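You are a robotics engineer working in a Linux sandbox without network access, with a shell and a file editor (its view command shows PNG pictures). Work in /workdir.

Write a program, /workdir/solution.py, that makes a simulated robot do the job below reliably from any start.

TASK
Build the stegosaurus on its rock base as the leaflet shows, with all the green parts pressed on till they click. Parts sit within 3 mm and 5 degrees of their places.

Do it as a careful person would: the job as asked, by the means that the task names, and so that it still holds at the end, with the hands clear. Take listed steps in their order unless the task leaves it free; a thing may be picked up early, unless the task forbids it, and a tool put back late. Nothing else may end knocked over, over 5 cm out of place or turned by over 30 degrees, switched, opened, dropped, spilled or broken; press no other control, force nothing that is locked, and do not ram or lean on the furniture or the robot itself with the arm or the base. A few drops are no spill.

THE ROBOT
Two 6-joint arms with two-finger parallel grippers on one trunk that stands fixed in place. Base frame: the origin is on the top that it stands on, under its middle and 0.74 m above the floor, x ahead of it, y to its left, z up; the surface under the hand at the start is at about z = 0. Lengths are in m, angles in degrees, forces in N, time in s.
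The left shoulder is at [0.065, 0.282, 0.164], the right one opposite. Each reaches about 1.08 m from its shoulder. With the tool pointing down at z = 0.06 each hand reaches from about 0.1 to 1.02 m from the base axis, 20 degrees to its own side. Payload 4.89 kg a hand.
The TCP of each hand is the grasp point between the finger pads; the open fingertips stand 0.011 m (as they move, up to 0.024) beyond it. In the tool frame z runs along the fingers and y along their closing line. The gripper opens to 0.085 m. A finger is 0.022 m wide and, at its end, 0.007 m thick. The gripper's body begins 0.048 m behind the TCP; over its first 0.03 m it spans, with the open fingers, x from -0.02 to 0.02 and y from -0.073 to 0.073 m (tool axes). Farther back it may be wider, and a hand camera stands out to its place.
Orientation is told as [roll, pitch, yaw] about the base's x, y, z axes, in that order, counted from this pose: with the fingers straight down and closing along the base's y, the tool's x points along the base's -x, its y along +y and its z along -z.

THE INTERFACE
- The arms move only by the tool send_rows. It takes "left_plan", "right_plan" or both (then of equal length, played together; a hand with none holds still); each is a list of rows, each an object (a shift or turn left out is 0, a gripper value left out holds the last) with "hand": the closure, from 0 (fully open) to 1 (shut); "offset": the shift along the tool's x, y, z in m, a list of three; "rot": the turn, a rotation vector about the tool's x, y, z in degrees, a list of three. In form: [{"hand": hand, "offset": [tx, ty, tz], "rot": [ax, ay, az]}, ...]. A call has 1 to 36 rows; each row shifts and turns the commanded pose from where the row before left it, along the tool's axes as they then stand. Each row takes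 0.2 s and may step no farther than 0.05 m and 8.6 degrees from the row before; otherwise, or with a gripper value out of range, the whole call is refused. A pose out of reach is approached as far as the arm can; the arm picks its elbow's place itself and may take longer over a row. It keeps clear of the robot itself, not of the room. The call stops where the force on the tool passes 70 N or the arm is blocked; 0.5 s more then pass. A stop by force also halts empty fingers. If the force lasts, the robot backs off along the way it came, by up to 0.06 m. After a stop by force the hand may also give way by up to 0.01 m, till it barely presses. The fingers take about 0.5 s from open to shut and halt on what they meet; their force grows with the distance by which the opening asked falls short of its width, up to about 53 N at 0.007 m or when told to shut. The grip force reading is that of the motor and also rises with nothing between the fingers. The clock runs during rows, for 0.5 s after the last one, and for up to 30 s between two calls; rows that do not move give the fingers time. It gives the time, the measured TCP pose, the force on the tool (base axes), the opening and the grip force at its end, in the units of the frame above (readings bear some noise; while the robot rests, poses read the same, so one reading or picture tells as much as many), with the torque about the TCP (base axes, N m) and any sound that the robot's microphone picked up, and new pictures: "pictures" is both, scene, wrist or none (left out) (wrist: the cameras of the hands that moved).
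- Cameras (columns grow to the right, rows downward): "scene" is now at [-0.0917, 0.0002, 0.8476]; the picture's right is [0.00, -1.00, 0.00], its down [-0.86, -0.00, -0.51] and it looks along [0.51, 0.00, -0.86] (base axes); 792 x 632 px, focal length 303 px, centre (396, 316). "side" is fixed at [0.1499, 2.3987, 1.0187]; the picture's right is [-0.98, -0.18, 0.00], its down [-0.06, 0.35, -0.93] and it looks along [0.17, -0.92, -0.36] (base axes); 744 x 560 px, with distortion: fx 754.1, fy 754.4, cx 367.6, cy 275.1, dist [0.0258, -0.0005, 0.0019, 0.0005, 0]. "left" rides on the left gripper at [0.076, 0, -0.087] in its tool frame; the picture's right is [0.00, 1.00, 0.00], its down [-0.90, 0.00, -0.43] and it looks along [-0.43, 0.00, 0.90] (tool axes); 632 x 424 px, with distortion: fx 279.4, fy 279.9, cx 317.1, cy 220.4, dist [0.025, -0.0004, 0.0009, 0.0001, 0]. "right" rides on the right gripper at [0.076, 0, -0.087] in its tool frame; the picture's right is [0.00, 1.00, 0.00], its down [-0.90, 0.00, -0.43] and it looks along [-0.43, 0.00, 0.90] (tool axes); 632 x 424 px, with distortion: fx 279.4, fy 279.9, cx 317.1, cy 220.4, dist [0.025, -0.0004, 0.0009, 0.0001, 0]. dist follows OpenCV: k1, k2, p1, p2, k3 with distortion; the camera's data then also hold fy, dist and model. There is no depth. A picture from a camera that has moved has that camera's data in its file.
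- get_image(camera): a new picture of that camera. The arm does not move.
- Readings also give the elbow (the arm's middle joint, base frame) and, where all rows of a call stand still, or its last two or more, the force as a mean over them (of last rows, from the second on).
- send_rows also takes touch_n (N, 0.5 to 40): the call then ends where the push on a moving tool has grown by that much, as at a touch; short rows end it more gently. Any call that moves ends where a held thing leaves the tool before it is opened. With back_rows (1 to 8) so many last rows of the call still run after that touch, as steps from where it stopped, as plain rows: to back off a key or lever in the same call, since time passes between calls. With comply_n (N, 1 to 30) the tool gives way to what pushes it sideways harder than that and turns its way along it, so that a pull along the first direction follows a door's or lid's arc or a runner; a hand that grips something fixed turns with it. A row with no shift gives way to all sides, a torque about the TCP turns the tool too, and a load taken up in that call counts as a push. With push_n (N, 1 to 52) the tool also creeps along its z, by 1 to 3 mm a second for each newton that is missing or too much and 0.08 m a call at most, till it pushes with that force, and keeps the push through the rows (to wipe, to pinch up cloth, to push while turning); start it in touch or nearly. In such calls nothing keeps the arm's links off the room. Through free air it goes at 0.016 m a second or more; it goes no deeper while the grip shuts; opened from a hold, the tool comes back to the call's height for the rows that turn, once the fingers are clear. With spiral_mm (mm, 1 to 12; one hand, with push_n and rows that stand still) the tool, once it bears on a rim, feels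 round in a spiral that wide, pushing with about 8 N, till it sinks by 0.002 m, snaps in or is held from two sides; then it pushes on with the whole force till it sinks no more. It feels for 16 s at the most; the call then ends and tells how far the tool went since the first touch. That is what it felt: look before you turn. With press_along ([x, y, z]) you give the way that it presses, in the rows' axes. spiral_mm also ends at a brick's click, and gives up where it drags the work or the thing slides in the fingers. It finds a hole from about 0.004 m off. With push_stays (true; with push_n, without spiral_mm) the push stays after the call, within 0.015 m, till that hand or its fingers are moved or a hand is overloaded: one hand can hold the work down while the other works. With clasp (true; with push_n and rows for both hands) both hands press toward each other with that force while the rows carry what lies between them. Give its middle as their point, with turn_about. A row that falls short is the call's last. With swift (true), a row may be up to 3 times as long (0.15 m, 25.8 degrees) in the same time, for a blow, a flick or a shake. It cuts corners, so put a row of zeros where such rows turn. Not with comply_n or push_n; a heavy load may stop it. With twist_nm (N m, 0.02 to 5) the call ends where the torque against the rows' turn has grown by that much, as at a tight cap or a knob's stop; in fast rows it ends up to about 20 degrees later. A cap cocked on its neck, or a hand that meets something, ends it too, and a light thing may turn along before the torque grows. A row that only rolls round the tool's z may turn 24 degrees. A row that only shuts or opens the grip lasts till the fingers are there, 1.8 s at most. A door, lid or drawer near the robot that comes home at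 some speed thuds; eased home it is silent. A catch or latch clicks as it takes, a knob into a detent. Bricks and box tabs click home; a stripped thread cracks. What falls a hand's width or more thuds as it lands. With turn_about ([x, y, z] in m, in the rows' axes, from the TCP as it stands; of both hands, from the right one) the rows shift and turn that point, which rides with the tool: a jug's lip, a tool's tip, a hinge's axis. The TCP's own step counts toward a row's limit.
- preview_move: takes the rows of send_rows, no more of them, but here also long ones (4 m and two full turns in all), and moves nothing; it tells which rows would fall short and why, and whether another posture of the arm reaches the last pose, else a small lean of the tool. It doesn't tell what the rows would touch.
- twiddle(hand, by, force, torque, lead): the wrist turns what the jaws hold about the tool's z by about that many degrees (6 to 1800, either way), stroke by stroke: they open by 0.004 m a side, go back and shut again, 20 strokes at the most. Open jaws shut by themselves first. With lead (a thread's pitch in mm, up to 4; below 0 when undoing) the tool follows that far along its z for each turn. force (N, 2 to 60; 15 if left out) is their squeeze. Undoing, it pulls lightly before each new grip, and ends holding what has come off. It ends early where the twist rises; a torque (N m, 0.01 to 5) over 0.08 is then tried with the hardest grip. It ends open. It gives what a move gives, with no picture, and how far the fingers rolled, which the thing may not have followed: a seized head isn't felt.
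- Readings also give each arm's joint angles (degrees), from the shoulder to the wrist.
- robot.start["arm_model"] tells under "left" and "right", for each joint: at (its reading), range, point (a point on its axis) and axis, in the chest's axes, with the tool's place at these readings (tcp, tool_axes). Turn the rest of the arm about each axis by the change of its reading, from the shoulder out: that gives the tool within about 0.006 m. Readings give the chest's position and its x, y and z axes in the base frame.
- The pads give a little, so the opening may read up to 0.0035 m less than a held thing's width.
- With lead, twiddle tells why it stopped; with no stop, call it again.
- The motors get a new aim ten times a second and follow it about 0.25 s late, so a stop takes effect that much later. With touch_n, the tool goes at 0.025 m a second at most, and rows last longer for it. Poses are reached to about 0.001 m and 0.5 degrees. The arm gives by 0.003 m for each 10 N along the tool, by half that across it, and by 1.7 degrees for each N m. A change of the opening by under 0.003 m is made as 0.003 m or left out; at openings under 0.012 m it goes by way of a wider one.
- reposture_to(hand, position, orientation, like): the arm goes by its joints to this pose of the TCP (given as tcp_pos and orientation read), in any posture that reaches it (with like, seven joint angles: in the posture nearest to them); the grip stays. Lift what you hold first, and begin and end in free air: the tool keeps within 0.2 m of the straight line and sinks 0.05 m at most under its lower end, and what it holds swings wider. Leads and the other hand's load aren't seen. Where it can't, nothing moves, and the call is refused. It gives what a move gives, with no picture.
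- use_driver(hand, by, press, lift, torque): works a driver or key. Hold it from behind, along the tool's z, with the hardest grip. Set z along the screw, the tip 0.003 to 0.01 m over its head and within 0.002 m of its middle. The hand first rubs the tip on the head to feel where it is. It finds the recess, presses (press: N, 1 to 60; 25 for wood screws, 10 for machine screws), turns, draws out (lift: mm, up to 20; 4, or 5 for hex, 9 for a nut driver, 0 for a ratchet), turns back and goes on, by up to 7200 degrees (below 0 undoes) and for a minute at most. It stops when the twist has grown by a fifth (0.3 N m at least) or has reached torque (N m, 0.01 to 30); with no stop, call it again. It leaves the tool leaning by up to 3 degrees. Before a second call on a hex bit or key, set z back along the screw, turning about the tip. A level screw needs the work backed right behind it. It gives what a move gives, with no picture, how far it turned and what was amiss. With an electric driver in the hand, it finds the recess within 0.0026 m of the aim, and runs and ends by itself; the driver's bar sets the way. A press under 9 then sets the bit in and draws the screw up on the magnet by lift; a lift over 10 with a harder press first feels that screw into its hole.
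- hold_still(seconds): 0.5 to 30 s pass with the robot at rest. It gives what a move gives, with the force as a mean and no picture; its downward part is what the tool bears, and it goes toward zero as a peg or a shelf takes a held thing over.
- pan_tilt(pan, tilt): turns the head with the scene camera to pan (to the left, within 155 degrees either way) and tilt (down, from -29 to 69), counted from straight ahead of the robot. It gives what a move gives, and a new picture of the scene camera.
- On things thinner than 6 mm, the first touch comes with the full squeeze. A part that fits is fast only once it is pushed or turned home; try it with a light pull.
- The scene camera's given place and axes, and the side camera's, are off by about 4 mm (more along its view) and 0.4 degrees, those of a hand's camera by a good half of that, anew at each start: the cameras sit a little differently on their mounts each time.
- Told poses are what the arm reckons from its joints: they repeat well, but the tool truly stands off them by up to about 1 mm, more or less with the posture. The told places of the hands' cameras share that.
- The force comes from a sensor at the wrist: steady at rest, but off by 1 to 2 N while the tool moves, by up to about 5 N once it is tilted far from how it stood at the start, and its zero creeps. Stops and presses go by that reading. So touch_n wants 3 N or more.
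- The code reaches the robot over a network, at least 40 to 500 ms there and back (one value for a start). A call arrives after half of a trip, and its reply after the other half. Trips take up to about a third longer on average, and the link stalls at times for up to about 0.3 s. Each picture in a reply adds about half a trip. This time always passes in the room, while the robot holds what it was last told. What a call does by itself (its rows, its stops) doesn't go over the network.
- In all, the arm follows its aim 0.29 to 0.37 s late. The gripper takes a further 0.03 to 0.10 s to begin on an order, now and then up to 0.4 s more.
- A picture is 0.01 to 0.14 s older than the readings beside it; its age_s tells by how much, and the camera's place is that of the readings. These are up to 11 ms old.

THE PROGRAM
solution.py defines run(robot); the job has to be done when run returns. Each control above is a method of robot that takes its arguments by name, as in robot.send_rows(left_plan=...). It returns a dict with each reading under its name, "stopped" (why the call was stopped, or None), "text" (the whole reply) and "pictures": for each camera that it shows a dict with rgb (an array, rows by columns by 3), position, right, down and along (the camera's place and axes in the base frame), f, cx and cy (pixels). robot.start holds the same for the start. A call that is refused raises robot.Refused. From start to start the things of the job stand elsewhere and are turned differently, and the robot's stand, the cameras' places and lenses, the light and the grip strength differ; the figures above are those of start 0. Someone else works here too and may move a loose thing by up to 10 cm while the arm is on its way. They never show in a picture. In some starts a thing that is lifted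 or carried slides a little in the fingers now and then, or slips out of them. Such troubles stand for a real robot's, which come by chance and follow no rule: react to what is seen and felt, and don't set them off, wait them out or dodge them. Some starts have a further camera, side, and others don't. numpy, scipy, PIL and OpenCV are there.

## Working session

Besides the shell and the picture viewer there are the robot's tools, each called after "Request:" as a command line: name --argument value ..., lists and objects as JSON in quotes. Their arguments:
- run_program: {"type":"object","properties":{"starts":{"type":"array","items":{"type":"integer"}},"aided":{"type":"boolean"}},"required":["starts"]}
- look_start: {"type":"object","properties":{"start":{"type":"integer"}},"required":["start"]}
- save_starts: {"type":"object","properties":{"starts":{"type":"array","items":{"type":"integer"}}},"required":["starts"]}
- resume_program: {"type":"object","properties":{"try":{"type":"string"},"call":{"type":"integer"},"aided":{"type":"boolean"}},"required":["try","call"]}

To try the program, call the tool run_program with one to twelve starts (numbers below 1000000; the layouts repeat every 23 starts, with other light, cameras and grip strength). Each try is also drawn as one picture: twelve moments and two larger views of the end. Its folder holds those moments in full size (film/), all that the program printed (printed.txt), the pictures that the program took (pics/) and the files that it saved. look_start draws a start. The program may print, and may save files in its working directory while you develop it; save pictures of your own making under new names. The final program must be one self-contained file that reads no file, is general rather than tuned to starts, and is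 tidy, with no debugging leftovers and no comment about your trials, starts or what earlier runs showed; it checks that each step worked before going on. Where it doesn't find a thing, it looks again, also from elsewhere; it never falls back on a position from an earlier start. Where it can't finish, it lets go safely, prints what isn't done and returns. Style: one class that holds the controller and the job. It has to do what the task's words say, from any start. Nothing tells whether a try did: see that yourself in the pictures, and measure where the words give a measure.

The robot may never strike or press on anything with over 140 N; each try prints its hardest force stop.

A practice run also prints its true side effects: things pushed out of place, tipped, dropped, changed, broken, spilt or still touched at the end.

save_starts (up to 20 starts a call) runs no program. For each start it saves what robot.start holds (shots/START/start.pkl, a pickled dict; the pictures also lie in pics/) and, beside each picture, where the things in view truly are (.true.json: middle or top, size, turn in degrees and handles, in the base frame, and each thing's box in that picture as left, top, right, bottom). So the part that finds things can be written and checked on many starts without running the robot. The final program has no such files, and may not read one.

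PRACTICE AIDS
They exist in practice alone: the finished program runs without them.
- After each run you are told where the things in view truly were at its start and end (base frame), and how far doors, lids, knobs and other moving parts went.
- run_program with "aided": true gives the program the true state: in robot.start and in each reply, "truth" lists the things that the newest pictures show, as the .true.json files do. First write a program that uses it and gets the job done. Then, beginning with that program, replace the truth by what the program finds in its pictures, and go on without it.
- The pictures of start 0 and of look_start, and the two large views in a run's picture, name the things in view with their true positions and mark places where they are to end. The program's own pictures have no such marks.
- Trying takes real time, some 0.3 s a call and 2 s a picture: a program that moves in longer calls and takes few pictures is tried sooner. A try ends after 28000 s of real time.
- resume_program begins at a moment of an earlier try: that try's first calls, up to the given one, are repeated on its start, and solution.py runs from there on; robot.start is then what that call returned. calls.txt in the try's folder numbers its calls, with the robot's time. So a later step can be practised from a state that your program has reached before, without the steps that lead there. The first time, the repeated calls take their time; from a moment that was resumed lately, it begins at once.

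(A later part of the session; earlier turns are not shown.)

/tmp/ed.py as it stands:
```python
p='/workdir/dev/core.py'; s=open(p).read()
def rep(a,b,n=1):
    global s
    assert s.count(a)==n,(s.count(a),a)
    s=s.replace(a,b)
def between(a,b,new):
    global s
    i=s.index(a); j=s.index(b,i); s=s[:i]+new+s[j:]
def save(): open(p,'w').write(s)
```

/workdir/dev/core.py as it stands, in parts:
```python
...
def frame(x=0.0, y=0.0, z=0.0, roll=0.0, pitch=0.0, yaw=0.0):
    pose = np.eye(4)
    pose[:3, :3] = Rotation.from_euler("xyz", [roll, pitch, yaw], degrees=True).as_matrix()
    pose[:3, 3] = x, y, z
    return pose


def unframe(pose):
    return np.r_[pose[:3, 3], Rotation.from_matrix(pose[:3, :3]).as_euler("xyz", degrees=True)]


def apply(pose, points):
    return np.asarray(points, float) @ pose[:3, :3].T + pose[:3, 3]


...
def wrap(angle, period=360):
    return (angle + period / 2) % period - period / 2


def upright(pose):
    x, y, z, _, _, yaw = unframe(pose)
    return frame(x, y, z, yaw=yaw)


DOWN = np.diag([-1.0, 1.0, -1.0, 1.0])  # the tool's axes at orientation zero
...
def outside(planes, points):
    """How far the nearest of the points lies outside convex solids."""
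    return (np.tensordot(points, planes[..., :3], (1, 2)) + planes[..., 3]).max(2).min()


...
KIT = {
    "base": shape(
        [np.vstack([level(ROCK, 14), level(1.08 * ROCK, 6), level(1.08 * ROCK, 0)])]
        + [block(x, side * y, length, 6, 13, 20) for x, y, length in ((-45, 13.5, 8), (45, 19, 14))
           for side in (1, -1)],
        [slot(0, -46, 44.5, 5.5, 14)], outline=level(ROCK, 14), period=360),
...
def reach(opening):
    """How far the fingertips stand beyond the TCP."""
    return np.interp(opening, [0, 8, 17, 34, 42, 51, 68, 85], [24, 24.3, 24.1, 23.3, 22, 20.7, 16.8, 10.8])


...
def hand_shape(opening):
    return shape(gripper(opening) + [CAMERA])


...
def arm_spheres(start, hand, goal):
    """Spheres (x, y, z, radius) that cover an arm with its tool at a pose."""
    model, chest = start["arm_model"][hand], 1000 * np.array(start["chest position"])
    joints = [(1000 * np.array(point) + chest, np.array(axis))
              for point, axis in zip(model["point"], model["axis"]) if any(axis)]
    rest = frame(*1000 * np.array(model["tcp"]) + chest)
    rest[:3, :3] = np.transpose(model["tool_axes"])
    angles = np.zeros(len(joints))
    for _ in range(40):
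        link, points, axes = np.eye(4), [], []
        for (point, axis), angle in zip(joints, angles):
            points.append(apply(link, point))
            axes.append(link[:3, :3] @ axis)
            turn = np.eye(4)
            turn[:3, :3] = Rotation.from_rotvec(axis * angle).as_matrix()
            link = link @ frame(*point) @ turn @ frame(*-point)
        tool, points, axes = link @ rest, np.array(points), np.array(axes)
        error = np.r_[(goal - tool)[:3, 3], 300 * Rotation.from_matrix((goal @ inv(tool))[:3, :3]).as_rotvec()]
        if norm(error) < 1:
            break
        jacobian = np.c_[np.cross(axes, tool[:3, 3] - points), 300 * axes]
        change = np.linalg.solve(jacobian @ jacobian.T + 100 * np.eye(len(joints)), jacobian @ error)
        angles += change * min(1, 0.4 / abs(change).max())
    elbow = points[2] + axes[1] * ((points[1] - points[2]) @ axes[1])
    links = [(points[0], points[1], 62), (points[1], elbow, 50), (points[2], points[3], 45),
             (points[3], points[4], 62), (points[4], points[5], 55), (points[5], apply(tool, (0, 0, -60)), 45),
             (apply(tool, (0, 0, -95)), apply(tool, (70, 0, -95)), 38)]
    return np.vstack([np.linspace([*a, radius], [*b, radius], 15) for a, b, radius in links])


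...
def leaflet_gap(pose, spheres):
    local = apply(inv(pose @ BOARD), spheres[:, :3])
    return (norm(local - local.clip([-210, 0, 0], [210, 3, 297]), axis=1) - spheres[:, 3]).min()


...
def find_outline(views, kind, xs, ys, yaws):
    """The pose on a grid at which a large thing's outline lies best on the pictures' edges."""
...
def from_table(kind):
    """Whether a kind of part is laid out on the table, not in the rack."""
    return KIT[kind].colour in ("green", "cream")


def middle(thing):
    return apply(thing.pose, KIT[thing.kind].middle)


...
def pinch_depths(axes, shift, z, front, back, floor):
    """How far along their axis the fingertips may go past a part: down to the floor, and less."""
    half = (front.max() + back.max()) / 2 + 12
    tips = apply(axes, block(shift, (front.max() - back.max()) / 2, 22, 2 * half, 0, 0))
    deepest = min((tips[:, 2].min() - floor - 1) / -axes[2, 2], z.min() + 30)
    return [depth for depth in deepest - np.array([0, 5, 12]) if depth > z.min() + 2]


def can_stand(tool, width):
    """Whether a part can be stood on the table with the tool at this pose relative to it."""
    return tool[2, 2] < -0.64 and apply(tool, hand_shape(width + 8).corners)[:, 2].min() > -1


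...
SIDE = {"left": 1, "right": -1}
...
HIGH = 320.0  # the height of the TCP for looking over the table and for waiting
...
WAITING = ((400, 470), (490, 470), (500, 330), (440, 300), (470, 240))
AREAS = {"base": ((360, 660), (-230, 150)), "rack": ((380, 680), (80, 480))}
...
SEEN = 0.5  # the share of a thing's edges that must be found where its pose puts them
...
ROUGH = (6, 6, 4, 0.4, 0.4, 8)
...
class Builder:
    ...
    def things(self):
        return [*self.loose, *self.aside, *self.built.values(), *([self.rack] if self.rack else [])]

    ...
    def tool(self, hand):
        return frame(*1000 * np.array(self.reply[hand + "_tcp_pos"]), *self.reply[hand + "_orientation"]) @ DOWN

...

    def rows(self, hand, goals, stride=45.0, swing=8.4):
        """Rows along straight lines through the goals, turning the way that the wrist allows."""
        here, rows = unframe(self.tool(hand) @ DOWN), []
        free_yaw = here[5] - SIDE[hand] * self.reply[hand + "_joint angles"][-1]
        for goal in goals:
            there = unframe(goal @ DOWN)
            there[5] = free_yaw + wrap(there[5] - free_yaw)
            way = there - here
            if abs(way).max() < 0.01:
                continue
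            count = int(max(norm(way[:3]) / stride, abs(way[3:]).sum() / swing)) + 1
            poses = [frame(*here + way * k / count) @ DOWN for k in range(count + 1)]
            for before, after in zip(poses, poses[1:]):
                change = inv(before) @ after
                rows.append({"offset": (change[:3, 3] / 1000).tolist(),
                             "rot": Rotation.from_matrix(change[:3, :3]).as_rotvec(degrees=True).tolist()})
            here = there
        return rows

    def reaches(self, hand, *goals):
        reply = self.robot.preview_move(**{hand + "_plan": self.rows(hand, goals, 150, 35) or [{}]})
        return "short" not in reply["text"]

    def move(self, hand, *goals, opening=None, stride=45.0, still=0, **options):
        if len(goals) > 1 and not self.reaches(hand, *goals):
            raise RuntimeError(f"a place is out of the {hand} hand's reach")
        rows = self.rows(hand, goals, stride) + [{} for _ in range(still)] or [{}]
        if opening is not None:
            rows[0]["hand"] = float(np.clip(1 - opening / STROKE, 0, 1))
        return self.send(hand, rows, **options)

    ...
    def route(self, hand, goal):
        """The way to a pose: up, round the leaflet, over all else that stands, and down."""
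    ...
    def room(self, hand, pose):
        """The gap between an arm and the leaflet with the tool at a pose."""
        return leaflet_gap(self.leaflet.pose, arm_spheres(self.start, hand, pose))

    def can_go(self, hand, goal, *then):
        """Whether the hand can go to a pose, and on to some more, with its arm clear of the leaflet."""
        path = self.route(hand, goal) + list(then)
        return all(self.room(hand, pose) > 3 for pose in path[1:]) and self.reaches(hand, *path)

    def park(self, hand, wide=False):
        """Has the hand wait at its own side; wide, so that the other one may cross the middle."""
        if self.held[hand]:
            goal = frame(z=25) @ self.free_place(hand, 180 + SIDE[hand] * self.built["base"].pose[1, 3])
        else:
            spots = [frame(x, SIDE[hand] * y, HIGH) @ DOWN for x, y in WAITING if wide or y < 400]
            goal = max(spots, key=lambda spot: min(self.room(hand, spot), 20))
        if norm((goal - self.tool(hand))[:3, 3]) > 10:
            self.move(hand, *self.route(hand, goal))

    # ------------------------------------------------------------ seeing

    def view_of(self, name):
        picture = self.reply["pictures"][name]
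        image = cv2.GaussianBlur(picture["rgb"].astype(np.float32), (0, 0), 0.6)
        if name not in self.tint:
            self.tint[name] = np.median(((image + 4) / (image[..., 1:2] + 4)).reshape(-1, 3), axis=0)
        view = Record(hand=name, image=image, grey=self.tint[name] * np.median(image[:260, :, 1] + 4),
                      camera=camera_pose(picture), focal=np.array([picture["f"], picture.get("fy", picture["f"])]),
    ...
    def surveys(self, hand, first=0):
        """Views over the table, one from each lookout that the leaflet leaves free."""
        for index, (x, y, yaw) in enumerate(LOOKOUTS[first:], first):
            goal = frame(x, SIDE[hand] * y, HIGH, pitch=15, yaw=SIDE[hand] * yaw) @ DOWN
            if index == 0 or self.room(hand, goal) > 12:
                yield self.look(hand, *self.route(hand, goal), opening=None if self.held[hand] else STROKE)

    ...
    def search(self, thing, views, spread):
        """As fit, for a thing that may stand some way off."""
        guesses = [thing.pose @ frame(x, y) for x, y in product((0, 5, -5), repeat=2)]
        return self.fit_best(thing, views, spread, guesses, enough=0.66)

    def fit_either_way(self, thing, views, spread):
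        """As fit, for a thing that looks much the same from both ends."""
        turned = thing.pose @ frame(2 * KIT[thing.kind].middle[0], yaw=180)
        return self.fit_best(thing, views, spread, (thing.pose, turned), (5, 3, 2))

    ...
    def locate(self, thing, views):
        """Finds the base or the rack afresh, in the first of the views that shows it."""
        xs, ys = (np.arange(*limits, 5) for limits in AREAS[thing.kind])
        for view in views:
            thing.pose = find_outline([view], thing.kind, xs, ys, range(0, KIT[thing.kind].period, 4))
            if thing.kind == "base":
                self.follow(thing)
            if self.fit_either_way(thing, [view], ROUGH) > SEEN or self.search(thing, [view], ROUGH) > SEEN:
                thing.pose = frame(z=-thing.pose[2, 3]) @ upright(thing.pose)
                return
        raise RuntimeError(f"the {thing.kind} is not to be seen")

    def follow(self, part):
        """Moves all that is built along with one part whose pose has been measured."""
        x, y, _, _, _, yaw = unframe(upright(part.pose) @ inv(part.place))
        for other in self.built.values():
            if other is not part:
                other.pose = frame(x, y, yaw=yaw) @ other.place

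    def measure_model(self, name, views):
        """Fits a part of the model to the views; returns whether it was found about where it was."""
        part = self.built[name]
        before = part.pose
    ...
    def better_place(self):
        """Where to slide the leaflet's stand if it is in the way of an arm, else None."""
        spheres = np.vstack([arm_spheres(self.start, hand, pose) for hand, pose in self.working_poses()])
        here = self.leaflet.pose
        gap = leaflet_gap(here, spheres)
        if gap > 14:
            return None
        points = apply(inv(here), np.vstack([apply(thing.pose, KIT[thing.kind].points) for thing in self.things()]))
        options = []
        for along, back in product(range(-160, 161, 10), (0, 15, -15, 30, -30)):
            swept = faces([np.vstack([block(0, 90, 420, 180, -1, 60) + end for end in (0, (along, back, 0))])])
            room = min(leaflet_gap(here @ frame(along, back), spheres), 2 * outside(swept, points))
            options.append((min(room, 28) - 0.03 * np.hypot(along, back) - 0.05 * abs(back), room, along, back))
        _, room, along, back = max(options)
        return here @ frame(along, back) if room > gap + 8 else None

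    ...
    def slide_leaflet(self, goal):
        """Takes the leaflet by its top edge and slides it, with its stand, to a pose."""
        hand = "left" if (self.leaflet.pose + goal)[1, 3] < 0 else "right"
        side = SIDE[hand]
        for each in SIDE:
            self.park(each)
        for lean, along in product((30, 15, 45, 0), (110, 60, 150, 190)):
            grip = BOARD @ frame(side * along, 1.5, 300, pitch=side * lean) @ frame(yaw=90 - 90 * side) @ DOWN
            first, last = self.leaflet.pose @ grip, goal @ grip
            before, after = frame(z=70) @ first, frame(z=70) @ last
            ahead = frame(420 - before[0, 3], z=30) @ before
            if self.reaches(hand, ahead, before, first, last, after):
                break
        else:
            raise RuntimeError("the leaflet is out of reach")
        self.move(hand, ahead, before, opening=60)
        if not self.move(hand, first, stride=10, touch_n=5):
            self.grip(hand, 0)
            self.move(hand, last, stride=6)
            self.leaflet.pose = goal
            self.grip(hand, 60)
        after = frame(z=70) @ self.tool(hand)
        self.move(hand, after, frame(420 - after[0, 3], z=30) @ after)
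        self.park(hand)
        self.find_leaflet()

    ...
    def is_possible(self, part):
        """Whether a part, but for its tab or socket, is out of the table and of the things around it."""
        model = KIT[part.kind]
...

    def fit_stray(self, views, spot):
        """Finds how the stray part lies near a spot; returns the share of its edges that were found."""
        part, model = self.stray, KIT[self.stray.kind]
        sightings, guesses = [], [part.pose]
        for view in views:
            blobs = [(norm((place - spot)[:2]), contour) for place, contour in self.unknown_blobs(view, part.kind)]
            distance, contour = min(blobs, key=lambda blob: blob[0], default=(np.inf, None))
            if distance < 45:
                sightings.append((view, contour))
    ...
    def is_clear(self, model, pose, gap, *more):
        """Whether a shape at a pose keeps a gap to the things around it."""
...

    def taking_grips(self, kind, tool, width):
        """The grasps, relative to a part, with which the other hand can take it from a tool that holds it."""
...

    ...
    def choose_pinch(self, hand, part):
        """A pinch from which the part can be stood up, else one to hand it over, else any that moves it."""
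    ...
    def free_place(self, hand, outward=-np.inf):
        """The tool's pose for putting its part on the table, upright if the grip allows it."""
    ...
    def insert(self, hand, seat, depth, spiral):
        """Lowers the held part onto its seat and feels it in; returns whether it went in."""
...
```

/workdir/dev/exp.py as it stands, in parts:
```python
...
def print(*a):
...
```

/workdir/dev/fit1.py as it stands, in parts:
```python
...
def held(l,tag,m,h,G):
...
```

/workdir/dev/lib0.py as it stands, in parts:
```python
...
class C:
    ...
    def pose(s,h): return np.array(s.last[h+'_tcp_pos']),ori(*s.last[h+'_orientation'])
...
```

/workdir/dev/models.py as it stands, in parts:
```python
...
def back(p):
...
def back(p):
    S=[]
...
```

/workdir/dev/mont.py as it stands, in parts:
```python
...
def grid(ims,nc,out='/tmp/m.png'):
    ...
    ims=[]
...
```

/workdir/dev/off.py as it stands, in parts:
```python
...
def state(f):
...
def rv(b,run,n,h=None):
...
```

```bash
cd /workdir; cp dev/core.py dev/core_v5.py; cat > /tmp/e1.py <<'E'
exec(open('/tmp/ed.py').read())
rep("(points[1], elbow, 50)","(points[1], elbow, 58)")
between("    def rows(self, hand, goals","    def reaches(",'''    def way(self, hand, goals, stride, swing):
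        """Poses along straight lines through the goals, turning the way that the wrist allows."""
        here, poses = unframe(self.tool(hand) @ DOWN), [self.tool(hand)]
        free_yaw = here[5] - SIDE[hand] * self.reply[hand + "_joint angles"][-1]
        for goal in goals:
            there = unframe(goal @ DOWN)
            there[5] = free_yaw + wrap(there[5] - free_yaw)
            way = there - here
            if abs(way).max() > 0.01:
                count = int(max(norm(way[:3]) / stride, abs(way[3:]).sum() / swing)) + 1
                poses += [frame(*here + way * k / count) @ DOWN for k in range(1, count + 1)]
                here = there
        return poses

    def rows(self, hand, goals, stride=45.0, swing=8.4):
        poses = self.way(hand, goals, stride, swing)
        changes = [inv(before) @ after for before, after in zip(poses, poses[1:])]
        return [{"offset": (change[:3, 3] / 1000).tolist(),
                 "rot": Rotation.from_matrix(change[:3, :3]).as_rotvec(degrees=True).tolist()} for change in changes]

''')
between("    def can_go(","    # ------------------------------------------------------------ seeing",'''    def can_go(self, hand, goal, *then):
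        """Whether the hand can go to a pose, and on to some more, with its arm clear of the leaflet."""
        path = self.route(hand, goal) + list(then)
        margin = min(8, self.room(hand, self.tool(hand)) - 2)
        return (all(self.room(hand, pose) > margin for pose in self.way(hand, path, 80, 35)[::-1])
                and self.reaches(hand, *path))

    def park(self, hand, wide=False, slid_to=None):
        """Has the hand wait at its own side, clear of the leaflet; wide, so that the other may cross the middle."""
        if self.held[hand]:
            goal = frame(z=25) @ self.free_place(hand, 180 + SIDE[hand] * self.built["base"].pose[1, 3])
        else:
            stands = [pose for pose in (self.leaflet.pose, slid_to) if pose is not None]
            spots = [frame(x, SIDE[hand] * y, HIGH) @ DOWN for x, y in WAITING if wide or y < 400]
            goal = max(spots, key=lambda spot: min(
                20, *(leaflet_gap(stand, arm_spheres(self.start, hand, spot)) for stand in stands)))
        if norm((goal - self.tool(hand))[:3, 3]) > 10:
            self.move(hand, *self.route(hand, goal))

''')
rep('''        for each in SIDE:
            self.park(each)
        for lean, along''','''        for each in SIDE:
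            self.park(each, slid_to=goal)
        for lean, along''')
rep("        if gap > 14:\n","        if gap > 10:\n")
rep("options.append((min(room, 28)","options.append((min(room, 24)")
between("        xs, ys = (np.arange(*limits, 5)","    def follow(",'''        xs, ys = (np.arange(*limits, 5) for limits in AREAS[thing.kind])
        before = thing.pose
        for view in views:
            self.put(thing, find_outline([view], thing.kind, xs, ys, range(0, KIT[thing.kind].period, 4)))
            if self.fit_either_way(thing, [view], ROUGH) > SEEN or self.search(thing, [view], ROUGH) > SEEN:
                self.put(thing, frame(z=-thing.pose[2, 3]) @ upright(thing.pose))
                return
            self.put(thing, before)
        raise RuntimeError(f"the {thing.kind} is not to be seen")

    def put(self, thing, pose):
        """Notes a new pose of the base or the rack, and moves along what stands on it."""
        for part in self.loose:
            if thing is self.rack and not from_table(part.kind):
                part.pose = pose @ inv(thing.pose) @ part.pose
        thing.pose = pose
        if thing is not self.rack:
            self.follow(thing)

''')
save()
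E
python3 /tmp/e1.py; grep -n "def find_model" -A4 dev/core.py; grep -n "def refresh" -A12 dev/core.py
```

```text
995:    def find_model(self, hand):
996-        self.locate(self.built["base"], self.surveys(hand))
997-        self.follow(self.built["base"])
998-
999-    # ------------------------------------------------------------ getting ready
1272:    def refresh(self, views):
1273-        """Follows the model, the rack and the standing parts where the views show that they have moved."""
1274-        self.measure_model("base", views)
1275-        before = self.rack.pose
1276-        if self.search(self.rack, views, ON_TABLE) < 0.45:
1277-            self.rack.pose = before
1278-        for part in self.loose:
1279-            if not from_table(part.kind):
1280-                part.pose = self.rack.pose @ inv(before) @ part.pose
1281-
1282-    def is_possible(self, part):
1283-        """Whether a part, but for its tab or socket, is out of the table and of the things around it."""
1284-        model = KIT[part.kind]
```

```bash
cd /workdir; cat > /tmp/e2.py <<'E'
exec(open('/tmp/ed.py').read())
between("        xs, ys = (np.arange(*limits, 5)","    def follow(",'''        xs, ys = (np.arange(*limits, 5) for limits in AREAS[thing.kind])
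        before = thing.pose
        for view in views:
            thing.pose = find_outline([view], thing.kind, xs, ys, range(0, KIT[thing.kind].period, 4))
            if thing.kind == "base":
                self.follow(thing)
            found = self.fit_either_way(thing, [view], ROUGH) > SEEN or self.search(thing, [view], ROUGH) > SEEN
            thing.pose = frame(z=-thing.pose[2, 3]) @ upright(thing.pose) if found else before
            if thing.kind == "base":
                self.follow(thing)
            if found:
                return
        raise RuntimeError(f"the {thing.kind} is not to be seen")

''')
rep('''        self.locate(self.built["base"], self.surveys(hand))
        self.follow(self.built["base"])
''','''        self.locate(self.built["base"], self.surveys(hand))
''')
between("    def is_possible(","    def fit_stray(",'''    def is_possible(self, part):
        """Whether a part is no known one, rests on something and, but for its tab or socket, is inside nothing."""
        model = KIT[part.kind]
        if any(KIT[thing.kind].colour == model.colour and norm(middle(thing) - middle(part)) < 4.5
               for thing in self.things()):
            return False
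        lowest = apply(part.pose, model.corners)[:, 2].min()
        if lowest < -3.5 or lowest > 4 and self.is_clear(model, part.pose, 4):
            return False
        body = apply(part.pose, model.points[model.points[:, 2] > 10.5])
        return all(outside(KIT[thing.kind].planes, apply(inv(thing.pose), body)) > -3
                   for thing in (self.rack, *self.built.values()))

''')
save()
E
python3 /tmp/e2.py; grep -n "STRAY\|PINCH\|closed\|attempt\|DROP\|HANDOVER\|SETDOWN\|=====" runs/033_start43/log.txt | sed 's/  */ /g' | cut -c1-210 | sed -n 30,130p
```

```text
118:[376 636] closed left w 5 open 4.9 off [-0.08 0. -0.19 0.4 -0.3 0.24]
127:[390 666] ===== first front leg
132:[399 682] closed right w 22 open 21.6 off [-0.03 0.1 -0.04 0.1 -0.2 0.43]
141:[411 708] ===== second front leg
146:[418 721] closed right w 22 open 22.0 off [ 0.28 -0.62 -0.71 0.2 0.2 -0.52]
155:[430 747] ===== first hind leg
160:[437 760] closed right w 34 open 33.7 off [-0.03 -0.47 0.63 0. -0.2 0.07]
174:[457 801] ===== second hind leg
179:[464 813] closed right w 34 open 34.0 off [-0.01 0.17 -0.63 0.1 0. 0.21]
188:[476 840] ===== belly
193:[483 853] closed right w 56 open 58.0 off [-0.85 -0.07 -0.29 0. -0.2 -0.05]
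194:[486 858] DROP belly [452.81 -90.52 86.66]
195:belly, attempt 1: forced drop
199:[500 881] STRAY belly [452.81 -90.52 86.66] 0.17 [453.84 -90.69 71.34 -3. -0.19 64.9 ] right mid [453.11 -90.4 86.32]
202:[507 899] STRAY belly [ 529.27 -175.09 10. ] 0.13 [454.42 -90.67 71. -3.68 -0.32 64.37] right mid [453.51 -90.33 85.97]
205:[514 917] STRAY belly [ 498.93 -218.99 10. ] 0.80 [ 517.65 -225.3 0.04 -0.09 0.09 64.41] right mid [ 517.64 -225.27 15.04]
213:[521 945] closed right w 56 open 58.0 off [-0.16 -0.58 -0.44 0.1 0.2 -0.21]
220:[534 970] ===== back
225:[541 981] closed right w 51 open 50.4 off [-0.35 -0.24 -1.03 0.2 0. 0.21]
226:[544 986] DROP back [ 447.38 -134.18 113.97]
227:back, attempt 1: forced drop
231:[558 1010] STRAY back [ 447.38 -134.18 113.97] 0.21 [ 447.12 -133.93 13.99 0.06 0.03 71.13] right mid [ 447.14 -133.93 32.49]
234:[565 1028] STRAY back [ 429.43 -289.61 10. ] 0.84 [ 448.16 -303.83 29.09 -130.47 -0.02 101.42] right mid [ 434.37 -306.61 17.09]
238:[581 1028] PINCH right [ 448.16 -303.83 29.09 -130.47 -0.02 101.42] tool [ 445.87 -338.86 54.92 -7.93 -19.82 -65.53] 28 hold [ -33.88 -25.61 -9.78 -134.62 22.45 -172.52]
239:[587 1052] closed right w 28 open 36.0 off [ 0.56 -0.89 -46.86 0.69 -0.2 -0.19]
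240:back, attempt 2: the fingers did not get hold of the back
244:[600 1074] STRAY back [ 434.37 -306.61 17.09] 0.85 [ 445.55 -302.07 29.11 -130.4 0.01 104.67] right mid [ 431.93 -305.64 17.12]
248:[616 1074] PINCH right [ 445.55 -302.07 29.11 -130.4 0.01 104.67] tool [ 428.12 -271.62 54.95 8. -19.82 91.6 ] 28 hold [ 33.87 -25.61 -9.78 134.62 22.45 -7.49]
249:[620 1091] closed right w 28 open 24.5 off [-1.98 -1.42 -2.86 0.7 -0.18 -0.02]
250:back, attempt 3: the back slipped out of the fingers
254:[635 1117] STRAY back [ 429.23 -305.62 28.77] 0.89 [ 453.65 -312.82 29.08 -130.42 0.04 107.92] right mid [ 440.25 -317.16 17.08]
258:[651 1117] PINCH right [ 453.65 -312.82 29.08 -130.42 0.04 107.92] tool [ 455.37 -347.88 54.91 -7.99 -19.82 -59.02] 28 hold [ -33.9 -25.58 -9.77 -134.63 22.42 -172.55]
259:[657 1141] closed right w 28 open 35.6 off [ 1.79 -1.16 -46.42 0.3 -0.22 -0.27]
260:back, attempt 4: the fingers did not get hold of the back
264:[670 1162] STRAY back [ 440.25 -317.16 17.08] 0.86 [ 433.13 -301.55 29. 130.32 -0.03 -43.48] right mid [ 423.43 -311.79 17.02]
268:[678 1162] PINCH right [ 433.13 -301.55 29. 130.32 -0.03 -43.48] tool [ 444.48 -327.1 56.95 8.09 19.82 149.62] 28 hold [ 25.82 28.24 -9.9 134.63 -22.43 -172.53]
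269:[684 1180] closed right w 28 open 36.4 off [ -2.48 1.23 -47.17 -0.75 0.21 -0.14]
270:back, attempt 5: the fingers did not get hold of the back
274:[697 1204] STRAY back [ 423.43 -311.79 17.02] 0.86 [ 430.54 -302.49 29.26 130.38 -0.08 -40.01] right mid [ 421.49 -313.29 17.27]
278:[714 1204] PINCH right [ 430.54 -302.49 29.26 130.38 -0.08 -40.01] tool [ 428.45 -345.06 43.56 40.38 0. -39.94] 33 hold [ 25.79 32.86 16.62 -90. 0. -0.1 ]
279:[720 1230] closed right w 33 open 40.9 off [ 1.17 -3.47 -44.62 -0.02 0.19 0.24]
280:back, attempt 6: the fingers did not get hold of the back
284:[733 1252] STRAY back [ 421.49 -313.29 17.27] 0.88 [ 437.66 -298.55 29.13 -130.43 0.12 135.19] right mid [ 427.75 -308.55 17.13]
288:[743 1252] PINCH right [ 437.66 -298.55 29.13 -130.43 0.12 135.19] tool [ 455.28 -328.91 54.96 -7.99 -19.82 -31.76] 28 hold [ -33.95 -25.53 -9.76 -134.66 22.36 -172.61]
289:[749 1274] closed right w 28 open 36.0 off [ 3.53 -1.02 -42.73 1.22 0.64 -0.62]
290:back, attempt 7: the fingers did not get hold of the back
294:[762 1296] STRAY back [ 427.75 -308.55 17.13] 0.86 [ 434.95 -298.04 29.07 -130.39 0.12 138.3 ] right mid [ 425.59 -308.58 17.08]
298:[776 1296] PINCH right [ 434.95 -298.04 29.07 -130.39 0.12 138.3 ] tool [ 475.02 -339.27 32.19 -9.81 19.73 -45.06] 42 hold [ -57.35 -4.96 1.2 -137.83 -15.19 166.65]
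299:[780 1316] closed right w 42 open 41.9 off [ 0.29 0.24 -0.05 -0.26 -0.15 -0.13]
300:[781 1317] HANDOVER
302:[791 1340] closed left w 51 open 50.8 off [ 0.39 -0.02 -0.34 0.03 0.3 0.26]
304:[795 1350] SETDOWN left
310:[811 1386] STRAY back [ 499.84 -240.64 18.24] 0.85 [ 500.06 -241.07 -0.23 0.04 0.1 90.11] right mid [ 500.08 -241.04 18.27]
318:[818 1399] closed right w 51 open 50.8 off [-0.2 0.43 0.24 -0.1 -0.2 0.28]
319:[823 1406] DROP back [ 461.73 -128.11 114.14]
320:back, attempt 8: forced drop
324:[837 1431] STRAY back [ 461.73 -128.11 114.14] 0.16 [ 461.72 -128.68 14.02 -0.01 0. 70.21] right mid [ 461.72 -128.68 32.52]
327:[844 1449] STRAY back [ 495.69 -228.31 10. ] 0.84 [ 499.62 -241.02 -0.21 0.04 0.05 90.5 ] right mid [ 499.64 -241.01 18.29]
335:[851 1462] closed right w 51 open 50.8 off [ 0.09 0.93 -0.7 0.1 0.1 -0.15]
344:[865 1488] ===== neck
352:[879 1516] closed right w 35 open 34.4 off [-0.08 0.17 -0.06 -0.2 -0.3 0.35]
354:[882 1521] DROP neck [ 404.37 -185.73 138.14]
355:neck, attempt 1: forced drop
359:[897 1551] STRAY neck [ 404.37 -185.73 138.14] 0.23 [ 419.37 -154.26 14. -0.01 0.01 64.09] right mid [ 404.23 -185.43 27.51]
362:[904 1570] STRAY neck [ 378.12 -230.17 10. ] 0.78 [ 394.13 -201.88 20. 126.33 -5.13 47.56] right mid [ 379.35 -234.15 8.93]
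366:[905 1570] PINCH right [ 394.13 -201.88 20. 126.33 -5.13 47.56] tool [ 384.94 -249.92 33.55 -36.16 0. -128.68] 21 hold [-40.28 29.07 10.44 90. 0. 173.64]
367:[910 1588] closed right w 21 open 20.9 off [-0.26 0.25 -1.23 -0.16 -0.31 0.25]
368:neck, attempt 2: the neck slipped out of the fingers
372:[925 1616] STRAY neck [ 379.57 -234.14 22.21] 0.78 [ 391.21 -199.95 24.73 -179.99 -7.58 21.38] right mid [ 360.88 -211.82 6.77]
376:[930 1616] PINCH right [ 391.21 -199.95 24.73 -179.99 -7.58 21.38] tool [ 317.15 -229.08 26.06 1.12 44.99 16.26] 19 hold [ -78.71 0.12 -11.82 -180. -52.54 5.97]
377:[934 1638] closed right w 19 open 18.4 off [-0.5 0.24 -0.84 -0.04 0.01 -0.24]
378:[935 1639] HANDOVER
380:[944 1659] closed left w 35 open 34.4 off [-0.52 1.72 0.16 -0.25 -0.12 -0.24]
382:[948 1669] SETDOWN left
388:[965 1706] STRAY neck [ 500.1 -240.28 17.05] 0.84 [ 497.07 -205.62 -0.26 0.03 -0.02 92.35] right mid [ 498.49 -240.24 13.23]
396:[972 1719] closed right w 35 open 34.4 off [ 0.05 -0.52 -1.61 -0.4 0.1 0.35]
416:[1003 1787] ===== room for the tail
417:[1003 1787] ===== tail
425:[1018 1817] closed left w 35 open 35.3 off [ 0.36 0.23 -0.83 0. -0.3 0.34]
437:[1037 1857] ===== head
445:[1052 1884] closed right w 24 open 23.9 off [0.26 0.5 0.13 0. 0.4 0.33]
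446:head, attempt 1: the head slipped out of the fingers
450:[1070 1917] STRAY head [ 414.3 -351.22 121.26] 0.05 [ 419.64 -338.9 14. -0. -0. 66.92] right mid [ 414.25 -351.55 24. ]
453:[1077 1935] STRAY head [ 379.33 -470.76 10. ] 0.86 [ 376.98 -480.96 11.17 -90.77 2.36 -68.57] right mid [ 381.27 -464.52 11.6 ]
457:[1078 1935] PINCH right [ 376.98 -480.96 11.17 -90.77 2.36 -68.57] tool [ 377.18 -453.53 27.57 -0.82 -20. -68.26] 20 hold [-26.11 -15.48 10. 90. -0. -22.36]
458:[1082 1949] closed right w 20 open 20.0 off [-0.75 0.53 -0.3 -0.24 0.1 -0.06]
459:[1083 1951] HANDOVER
461:[1087 1955] DROP head [ 460.73 -330.93 90.16]
462:head, attempt 2: forced drop
466:[1101 1978] STRAY head [ 460.73 -330.93 90.16] 0.08 [ 469.3 -344.63 25.42 -88.83 2.66 -18.63] right mid [ 459.49 -330.77 26.27]
469:[1110 1998] STRAY head [ 510.68 -165.07 10. ] 0.83 [ 512.36 -152.15 11.24 88.95 2.62 57.79] right mid [ 513.5 -169.1 12.05]
473:[1111 1998] PINCH right [ 512.36 -152.15 11.24 88.95 2.62 57.79] tool [ 524.78 -175.36 25.48 -3.7 44.94 -34.83] 46 hold [-13.65 13.2 23.13 0. -43.95 -90. ]
474:[1117 2016] closed right w 46 open 54.4 off [ -0.73 0.54 -50.06 0.39 0.15 -0.1 ]
475:head, attempt 3: the fingers did not get hold of the head
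479:[1130 2038] STRAY head [ 513.5 -169.1 12.05] 0.09 [ 511.96 -152.82 11.43 88.82 2.66 56.07] right mid [ 512.6 -169.79 12.27]
482:[1137 2057] STRAY head [ 476.43 -142.67 10. ] 0.84 [ 466.77 -134.25 11.21 88.91 2.6 109.3 ] right mid [ 480.75 -143.9 12.03]
486:[1138 2057] PINCH right [ 466.77 -134.25 11.21 88.91 2.6 109.3 ] tool [ 484.84 -156.47 27.69 1.16 20. -70.25] 20 hold [ -27.66 15.05 10. 90. 0. -157.4 ]
487:[1142 2076] closed right w 20 open 20.0 off [-0.16 -0.87 -0.3 -0.02 0.11 -0.33]
488:[1143 2077] HANDOVER
490:[1160 2098] closed left w 24 open 23.9 off [ 0.47 -0.38 -0. 0.01 -0.03 0.11]
492:[1164 2105] SETDOWN left
```

```bash
cd /workdir; cat > /tmp/e3.py <<'E'
exec(open('/tmp/ed.py').read())
between("        cells, front, back = grid[solid]","def pinch_depths(",'''        cells, front, back = grid[solid], front[solid], back[solid]
        thickness = front + back
        for lean in (0, 20, -20, 45, -45):
            leaning = axes @ frame(pitch=lean)
            x, _, z = apply(frame(pitch=-lean), cells).T
            for shift in np.arange(x.min() - 7, x.max() + 7, 2 * pitch) if leaning[2, 2] < -0.65 else ():
                aside = abs(x - shift)
                between = aside < 12
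                for depth in pinch_depths(leaning, shift, z[between], front[between], back[between], floor):
                    padded = between & (z < depth + 1)
                    high, low = front[padded].max(), back[padded].max()
                    touched = (aside < 10) & (z < depth - 0.5) & (thickness > high + low - 0.6)
                    area = touched.sum() * pitch ** 2
                    wedge = thickness[(aside < 18) & (z < depth + 7)].max() - thickness[padded].max()
                    if area >= 4 and wedge < 2.2 and high + low < 72:
                        merit = min(area, 40) / 10 - abs(cells[touched, 0].mean()) / 15 - 10 * (1 + leaning[2, 2])
                        tool = leaning @ frame(shift, (high - low) / 2, depth - reach(high + low))
                        for flip in (0, 180):
                            yield merit - wedge, tool @ frame(yaw=flip), round(high + low)


''')
save()
E
python3 /tmp/e3.py; cat > /tmp/t5.py <<'E'
import sys; sys.path.insert(0,'/workdir/dev')
from off import *
import core_v5
for kind,p in (('back',(448.16,-303.83,29.09,-130.47,-0.02,101.42)),('head',(512.36,-152.15,11.24,88.95,2.62,57.79)),('neck',(394.13,-201.88,20.,126.33,-5.13,47.56)),('neck',(391.21,-199.95,24.73,-179.99,-7.58,21.38))):
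    part=Record(kind=kind,pose=frame(*p))
    for name,f in (('old',core_v5.pinches),('new',pinches)):
        o=sorted(f(part),key=lambda o:-o[0]); print(kind,name,len(o),'standable',sum(can_stand(inv(part.pose)@t,w) for m,t,w in o))
        k=0
        for m,t,w in o:
            opened=t@frame(z=reach(w)-reach(w+8))
            if apply(opened,hand_shape(w+8).corners)[:,2].min()>-.5:
                k+=1
                if k<=8 and k%2: print('   %.1f'%m,w,unframe(inv(part.pose)@t@DOWN),can_stand(inv(part.pose)@t,w))
E
python3 /tmp/t5.py
```

```text
back old 282 standable 0
   1.5 37 [ -1.17 -27.69  18.5   90.     0.     0.03] False
   1.4 37 [  2.92 -27.69  18.5   90.     0.     0.03] False
   1.3 37 [ -5.26 -27.7   18.5   90.     0.     0.03] False
   1.1 37 [  7.01 -27.69  18.5   90.     0.     0.03] False
back new 216 standable 0
   1.5 37 [ -1.17 -27.69  18.5   90.     0.     0.03] False
   1.4 37 [  2.92 -27.69  18.5   90.     0.     0.03] False
   1.3 37 [ -5.26 -27.7   18.5   90.     0.     0.03] False
   1.1 37 [  7.01 -27.69  18.5   90.     0.     0.03] False
head old 830 standable 2
   3.9 20 [ -19.95   13.04   10.     90.      0.   -177.38] False
   3.8 20 [ -17.95   13.13   10.     90.      0.   -177.38] False
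   3.8 20 [ -18.18   18.12   10.     90.      0.   -177.38] False
   3.7 20 [ -15.95   13.22   10.     90.      0.   -177.38] False
head new 830 standable 2
   3.9 20 [ -19.95   13.04   10.     90.      0.   -177.38] False
   3.8 20 [ -17.95   13.13   10.     90.      0.   -177.38] False
   3.8 20 [ -18.18   18.12   10.     90.      0.   -177.38] False
   3.7 20 [ -15.95   13.22   10.     90.      0.   -177.38] False
neck old 240 standable 0
   0.2 28 [-39.98  10.76 -10.28 143.43   8.56 179.96] False
   0.0 29 [-36.35  10.64  -9.97 143.43   8.56 179.96] False
   -0.1 28 [-43.6   10.88 -10.59 143.43   8.56 179.96] False
   -0.1 28 [ -43.52   10.87  -10.92  144.13    8.68 -179.95] False
neck new 186 standable 0
   -1.0 28 [-43.6   10.88 -10.59 143.43   8.56 179.96] False
   -1.1 28 [-39.98  10.76 -10.28 143.43   8.56 179.96] False
   -1.2 27 [-47.22  11.   -10.89 143.43   8.56 179.96] False
   -1.3 27 [ -47.14   10.99  -11.23  144.13    8.68 -179.95] False
neck old 1822 standable 0
   1.3 28 [ -41.04    0.     -5.3  -180.      7.58 -180.  ] False
   1.3 28 [ -40.38    0.    -10.25 -180.      7.58 -180.  ] False
   1.3 28 [ -39.46    0.    -17.19 -180.      7.58 -180.  ] False
   1.3 18 [ -73.33    0.    -10.09 -180.      7.58 -180.  ] False
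neck new 1738 standable 0
   1.1 18 [ -80.52    0.    -11.04 -180.      7.58 -180.  ] False
   1.1 18 [ -79.86    0.    -16.   -180.      7.58 -180.  ] False
   0.5 18 [ -84.11   -0.    -11.52 -180.      7.58 -180.  ] False
   0.5 18 [ -83.45    0.    -16.48 -180.      7.58 -180.  ] False
```

```bash
cd /workdir; cat > /tmp/t6.py <<'E'
import sys; sys.path.insert(0,'/workdir/dev')
from off import *
import glob,re,os
# replays the choice of pinch for all logged PINCH lines
for f in sorted(glob.glob('/workdir/runs/033_start*/log.txt')):
    run=f.split('/')[-2]; st=None; lines=open(f).read().split('\n'); seen=set()
    for i,l in enumerate(lines):
        m=re.match(r'\[(\d+) \d+\]\s+STANDUP',l)
        if m: st='stand_'+m[1]
        m=re.match(r'\[(\d+) \d+\]\s+PINCH (\w+) \[(.*?)\] (.*)',l)
        if m:
            n=int(m[1]); ns=sorted(int(os.path.basename(g)[1:].split('_')[0]) for g in glob.glob('/workdir/runs/%s/v*.pkl'%run)); k=[k for k in ns if k<=n][-1]
            b=state(run+'/'+st); b.tried=[]; rv(b,run,k); b.reaches=lambda *a:True; b.park=lambda *a,**k:None
            part=b.stray; part.pose=frame(*np.array(m[3].split(),float))
            key=(part.kind,round(part.pose[2,2],1),tuple((part.pose[:2,3]//40)))
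            if key in seen: continue
            seen.add(key)
            t=time.time(); r=b.choose_pinch(m[2],part); 
            hold=r and inv(part.pose)@r[1]
            print(run,n,part.kind,unframe(part.pose).round(),'OLD',re.sub(r'\s+',' ',m[4].split(']',1)[-1]),'|',re.sub(r'\s+',' ',lines[i+1])[11:40],'\n      NEW',r and (r[2],unframe(hold@DOWN).round(),'stand' if can_stand(hold,r[2]) else 'hand' if b.taking_grips(part.kind,hold,r[2]) else 'move'),'%.1fs'%(time.time()-t))
E
python3 /tmp/t6.py 2>&1 | cut -c1-230
```

```text
033_start30 137 plaque [597. 232.   5.  23.  -9. -69.] OLD  5 hold [ -0.63 0. 40.71 -0. -10.12 -0. ] | losed left w 5 open 5.7 off [ 
      NEW (5, array([ 5., -0., 38.,  0., 10.,  0.]), 'stand') 0.2s
033_start30 242 thin leg [ 608. -126.    8.  -90.    0.  -76.] OLD  36 hold [ -0.48 -27.68 18. 90. 0. -0. ] | losed right w 36 open 35.9 of 
      NEW (22, array([  0., -17.,   2., 180.,  90.,  90.]), 'hand') 2.1s
033_start30 324 thick leg [502. -15.  24.  74.  -0.  72.] OLD  32 hold [ -6.48 11.7 44.37 28.24 -27.7 -104.02] | losed right w 32 open 32.1 of 
      NEW (26, array([  0.,  19.,   6.,  -0., -74., -90.]), 'hand') 3.0s
033_start30 569 thick leg [ 503. -150.   14.    0.    0.  -73.] OLD  20 hold [-0.38 0. 36.08 0. 0. 0. ] | closed right w 20 open 19.7 o 
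      NEW (20, array([-0.,  0., 36.,  0.,  0.,  0.]), 'stand') 1.0s
033_start30 957 thick leg [ 533. -119.   14.    0.    0.  -73.] OLD  20 hold [-0.38 0. 36.08 0. 0. 0. ] | TEXT right hardest press of b 
      NEW (20, array([-0.,  0., 36.,  0.,  0.,  0.]), 'stand') 1.1s
033_start41 81 plaque [525.  43.   2. -91.  -0. 108.] OLD  52 hold [ 0. -20.27 15.05 -180. 89.27 90. ] | osed left w 52 open 52.0 off  
      NEW (52, array([ -0., -20.,  15., 180.,  89.,  90.]), 'hand') 0.1s
033_start41 456 thin leg [ 390. -169.    8.  -90.   -0.   70.] OLD  36 hold [ -0.47 -27.94 18. 90. 0. 0.01] | losed right w 36 open 36.0 of 
      NEW (43, array([  7., -16.,  22.,  90.,  -0.,  45.]), 'hand') 10.2s
033_start41 476 thin leg [552.  29.   8. -90.  -0.  90.] OLD  22 hold [ -0. -21.89 12.91 -180. 89.82 90. ] | losed right w 22 open 22.0 of 
      NEW (22, array([  -0.,  -22.,   13., -180.,   90.,   90.]), 'hand') 1.4s
033_start41 496 thin leg [ 499.   81.    8.  -90.    0. -179.] OLD  22 hold [ 1.5 -17.42 38.5 12.29 -44.4 81.33] | losed right w 22 open 21.5 of 
      NEW (22, array([ -2., -17.,  41., -12., -44.,  99.]), 'stand') 0.6s
033_start41 809 head [ 389. -467.   19.  126.  -19.   -2.] OLD  20 hold [ 18.09 17.57 10. 90. 0. 156.91] | closed right w 20 open 20.0 o 
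      NEW (20, array([ 18.,  18.,  10.,  90.,  -0., 157.]), 'hand') 0.8s
033_start43 123 plaque [626.  15.  24. 180.   0.  97.] OLD  5 hold [ 9.28 0. -12.37 180. -44.99 -0. ] | EXT left the left upper arm l 
      NEW (5, array([  5.,   0.,  -8., 180.,  20., 180.]), 'move') 6.3s
033_start43 190 plaque [540. 111.   2. -90.   1. 163.] OLD  24 hold [ 24.31 -23.75 12.1 -90. 0. 178.84] | losed left w 24 open 25.2 off 
      NEW (24, array([ 24., -24.,  12.,  90.,   0.,  -1.]), 'hand') 1.0s
033_start43 334 plaque [ 350.   89.   24. -180.   -0.   90.] OLD  5 hold [ 9.28 -0. -12.37 180. -45.01 -0. ] | losed left w 5 open 5.2 off [ 
      NEW (5, array([  9.,   0., -12., 180., -45.,  -0.]), 'hand') 1.5s
033_start43 581 back [ 448. -304.   29. -130.   -0.  101.] OLD  28 hold [ -33.88 -25.61 -9.78 -134.62 22.45 -172.52] | closed right w 28 open 36.0 o 
      NEW (37, array([  -9.,  -28.,   18.,  -90.,    0., -180.]), 'hand') 0.6s
033_start43 678 back [ 433. -302.   29.  130.   -0.  -43.] OLD  28 hold [ 25.82 28.24 -9.9 134.63 -22.43 -172.53] | closed right w 28 open 36.4 o 
      NEW (37, array([ 26.,  28.,  19.,  90.,   0., 180.]), 'hand') 0.9s
033_start43 905 neck [ 394. -202.   20.  126.   -5.   48.] OLD  21 hold [-40.28 29.07 10.44 90. 0. 173.64] | closed right w 21 open 20.9 o 
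      NEW (21, array([-43.,  28.,   9., -90.,  -7.,  -1.]), 'hand') 0.3s
033_start43 930 neck [ 391. -200.   25. -180.   -8.   21.] OLD  19 hold [ -78.71 0.12 -11.82 -180. -52.54 5.97] | closed right w 19 open 18.4 o 
      NEW (19, array([ -79.,    0.,  -12., -180.,  -53.,    6.]), 'hand') 4.5s
033_start43 1078 head [ 377. -481.   11.  -91.    2.  -69.] OLD  20 hold [-26.11 -15.48 10. 90. -0. -22.36] |  closed right w 20 open 20.0  
      NEW (20, array([-26., -15.,  10.,  90.,   0., -22.]), 'hand') 0.9s
033_start43 1111 head [ 512. -152.   11.   89.    3.   58.] OLD  46 hold [-13.65 13.2 23.13 0. -43.95 -90. ] |  closed right w 46 open 54.4  
      NEW (46, array([-14.,  13.,  23.,  -0.,  44.,  90.]), 'stand') 0.1s
033_start43 1138 head [ 467. -134.   11.   89.    3.  109.] OLD  20 hold [ -27.66 15.05 10. 90. 0. -157.4 ] |  closed right w 20 open 20.0  
      NEW (20, array([ -28.,   15.,   10.,   90.,    0., -157.]), 'hand') 4.4s
033_start43 1182 head [ 510. -170.   11.   89.    3. -147.] OLD  20 hold [ 16.98 17.13 10. 90. -0. 162.6 ] |  closed right w 20 open 20.0  
      NEW (20, array([ 17.,  17.,  10.,  90.,  -0., 163.]), 'hand') 3.6s
033_start43 1313 orange plate [586. 130.  12.   0.  59. -79.] OLD  5 hold [-10.11 0. 34.89 -0. -39.03 -0. ] |  closed left w 5 open 4.9 off 
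      NEW (5, array([-10.,  -0.,  35.,   0., -39.,  -0.]), 'stand') 0.2s
033_start43 1355 orange plate [440. 190.   6.  -0. -70. -89.] OLD  5 hold [15.66 0. 33.6 -0. 50. -0. ] |  closed left w 5 open 4.9 off 
      NEW (5, array([16., -0., 34.,  0., 50.,  0.]), 'stand') 0.1s
033_start43 1438 red plate [611. 246.  14. -89.   1.  32.] OLD  30 hold [ -4.3 -21.39 30.99 87.79 53.1 -2.76] |  closed left w 30 open 30.1 o 
      NEW (30, array([ -4., -21.,  32.,  87.,  58.,  -3.]), 'hand') 0.5s
033_start45 90 thin leg [544. -14.  11. -24. -90. 127.] OLD  17 hold [14.81 0. 29.32 0. 44.96 0. ] | osed right w 17 open 16.8 off 
      NEW (17, array([15., -0., 29.,  0., 45.,  0.]), 'stand') 0.9s
033_start45 206 thin leg [653. -55.   8.  90.  -0. 149.] OLD  22 hold [ 1.53 17.66 37.99 -12.3 -44.47 -81.31] | EXT left the left upper arm l 
      NEW (23, array([  6.,  22.,   9., 180., -90.,  75.]), 'hand') 4.8s
033_start45 383 belly [ 315.  -54.   32. -167.    0.   79.] OLD  54 hold [ -1.28 0. -4.03 -180. 44.92 -180. ] | EXT right the right forearm l 
      NEW (54, array([ -1.,   0.,  -4., 180., -45.,  -0.]), 'hand') 4.2s
033_start45 605 head [ 452. -346.   23. -180.  -24. -103.] OLD  24 hold [ -4.19 -0.39 -11.95 180. 44.18 176.67] | TEXT right hardest press of b 
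      NEW (24, array([ -4.,  -0., -12., 180.,  44., 177.]), 'hand') 2.2s
033_start45 743 orange plate [525. 271.   2. -91.  -0. 104.] OLD  29 hold [ -0. -22.98 15.39 180. 88.82 90. ] | TEXT left hardest press of ba 
      NEW (29, array([  0., -23.,  15., 180.,  89.,  90.]), 'hand') 0.1s
033_start45 909 yellow plate [559. 257.   7.  -5. -14. 108.] OLD  5 hold [ 4.52 -1.57 38.99 4.2 14.01 1.02] | TEXT left hardest press of ba 
      NEW (5, array([ 5., -2., 39.,  4., 14.,  1.]), 'stand') 0.1s
```

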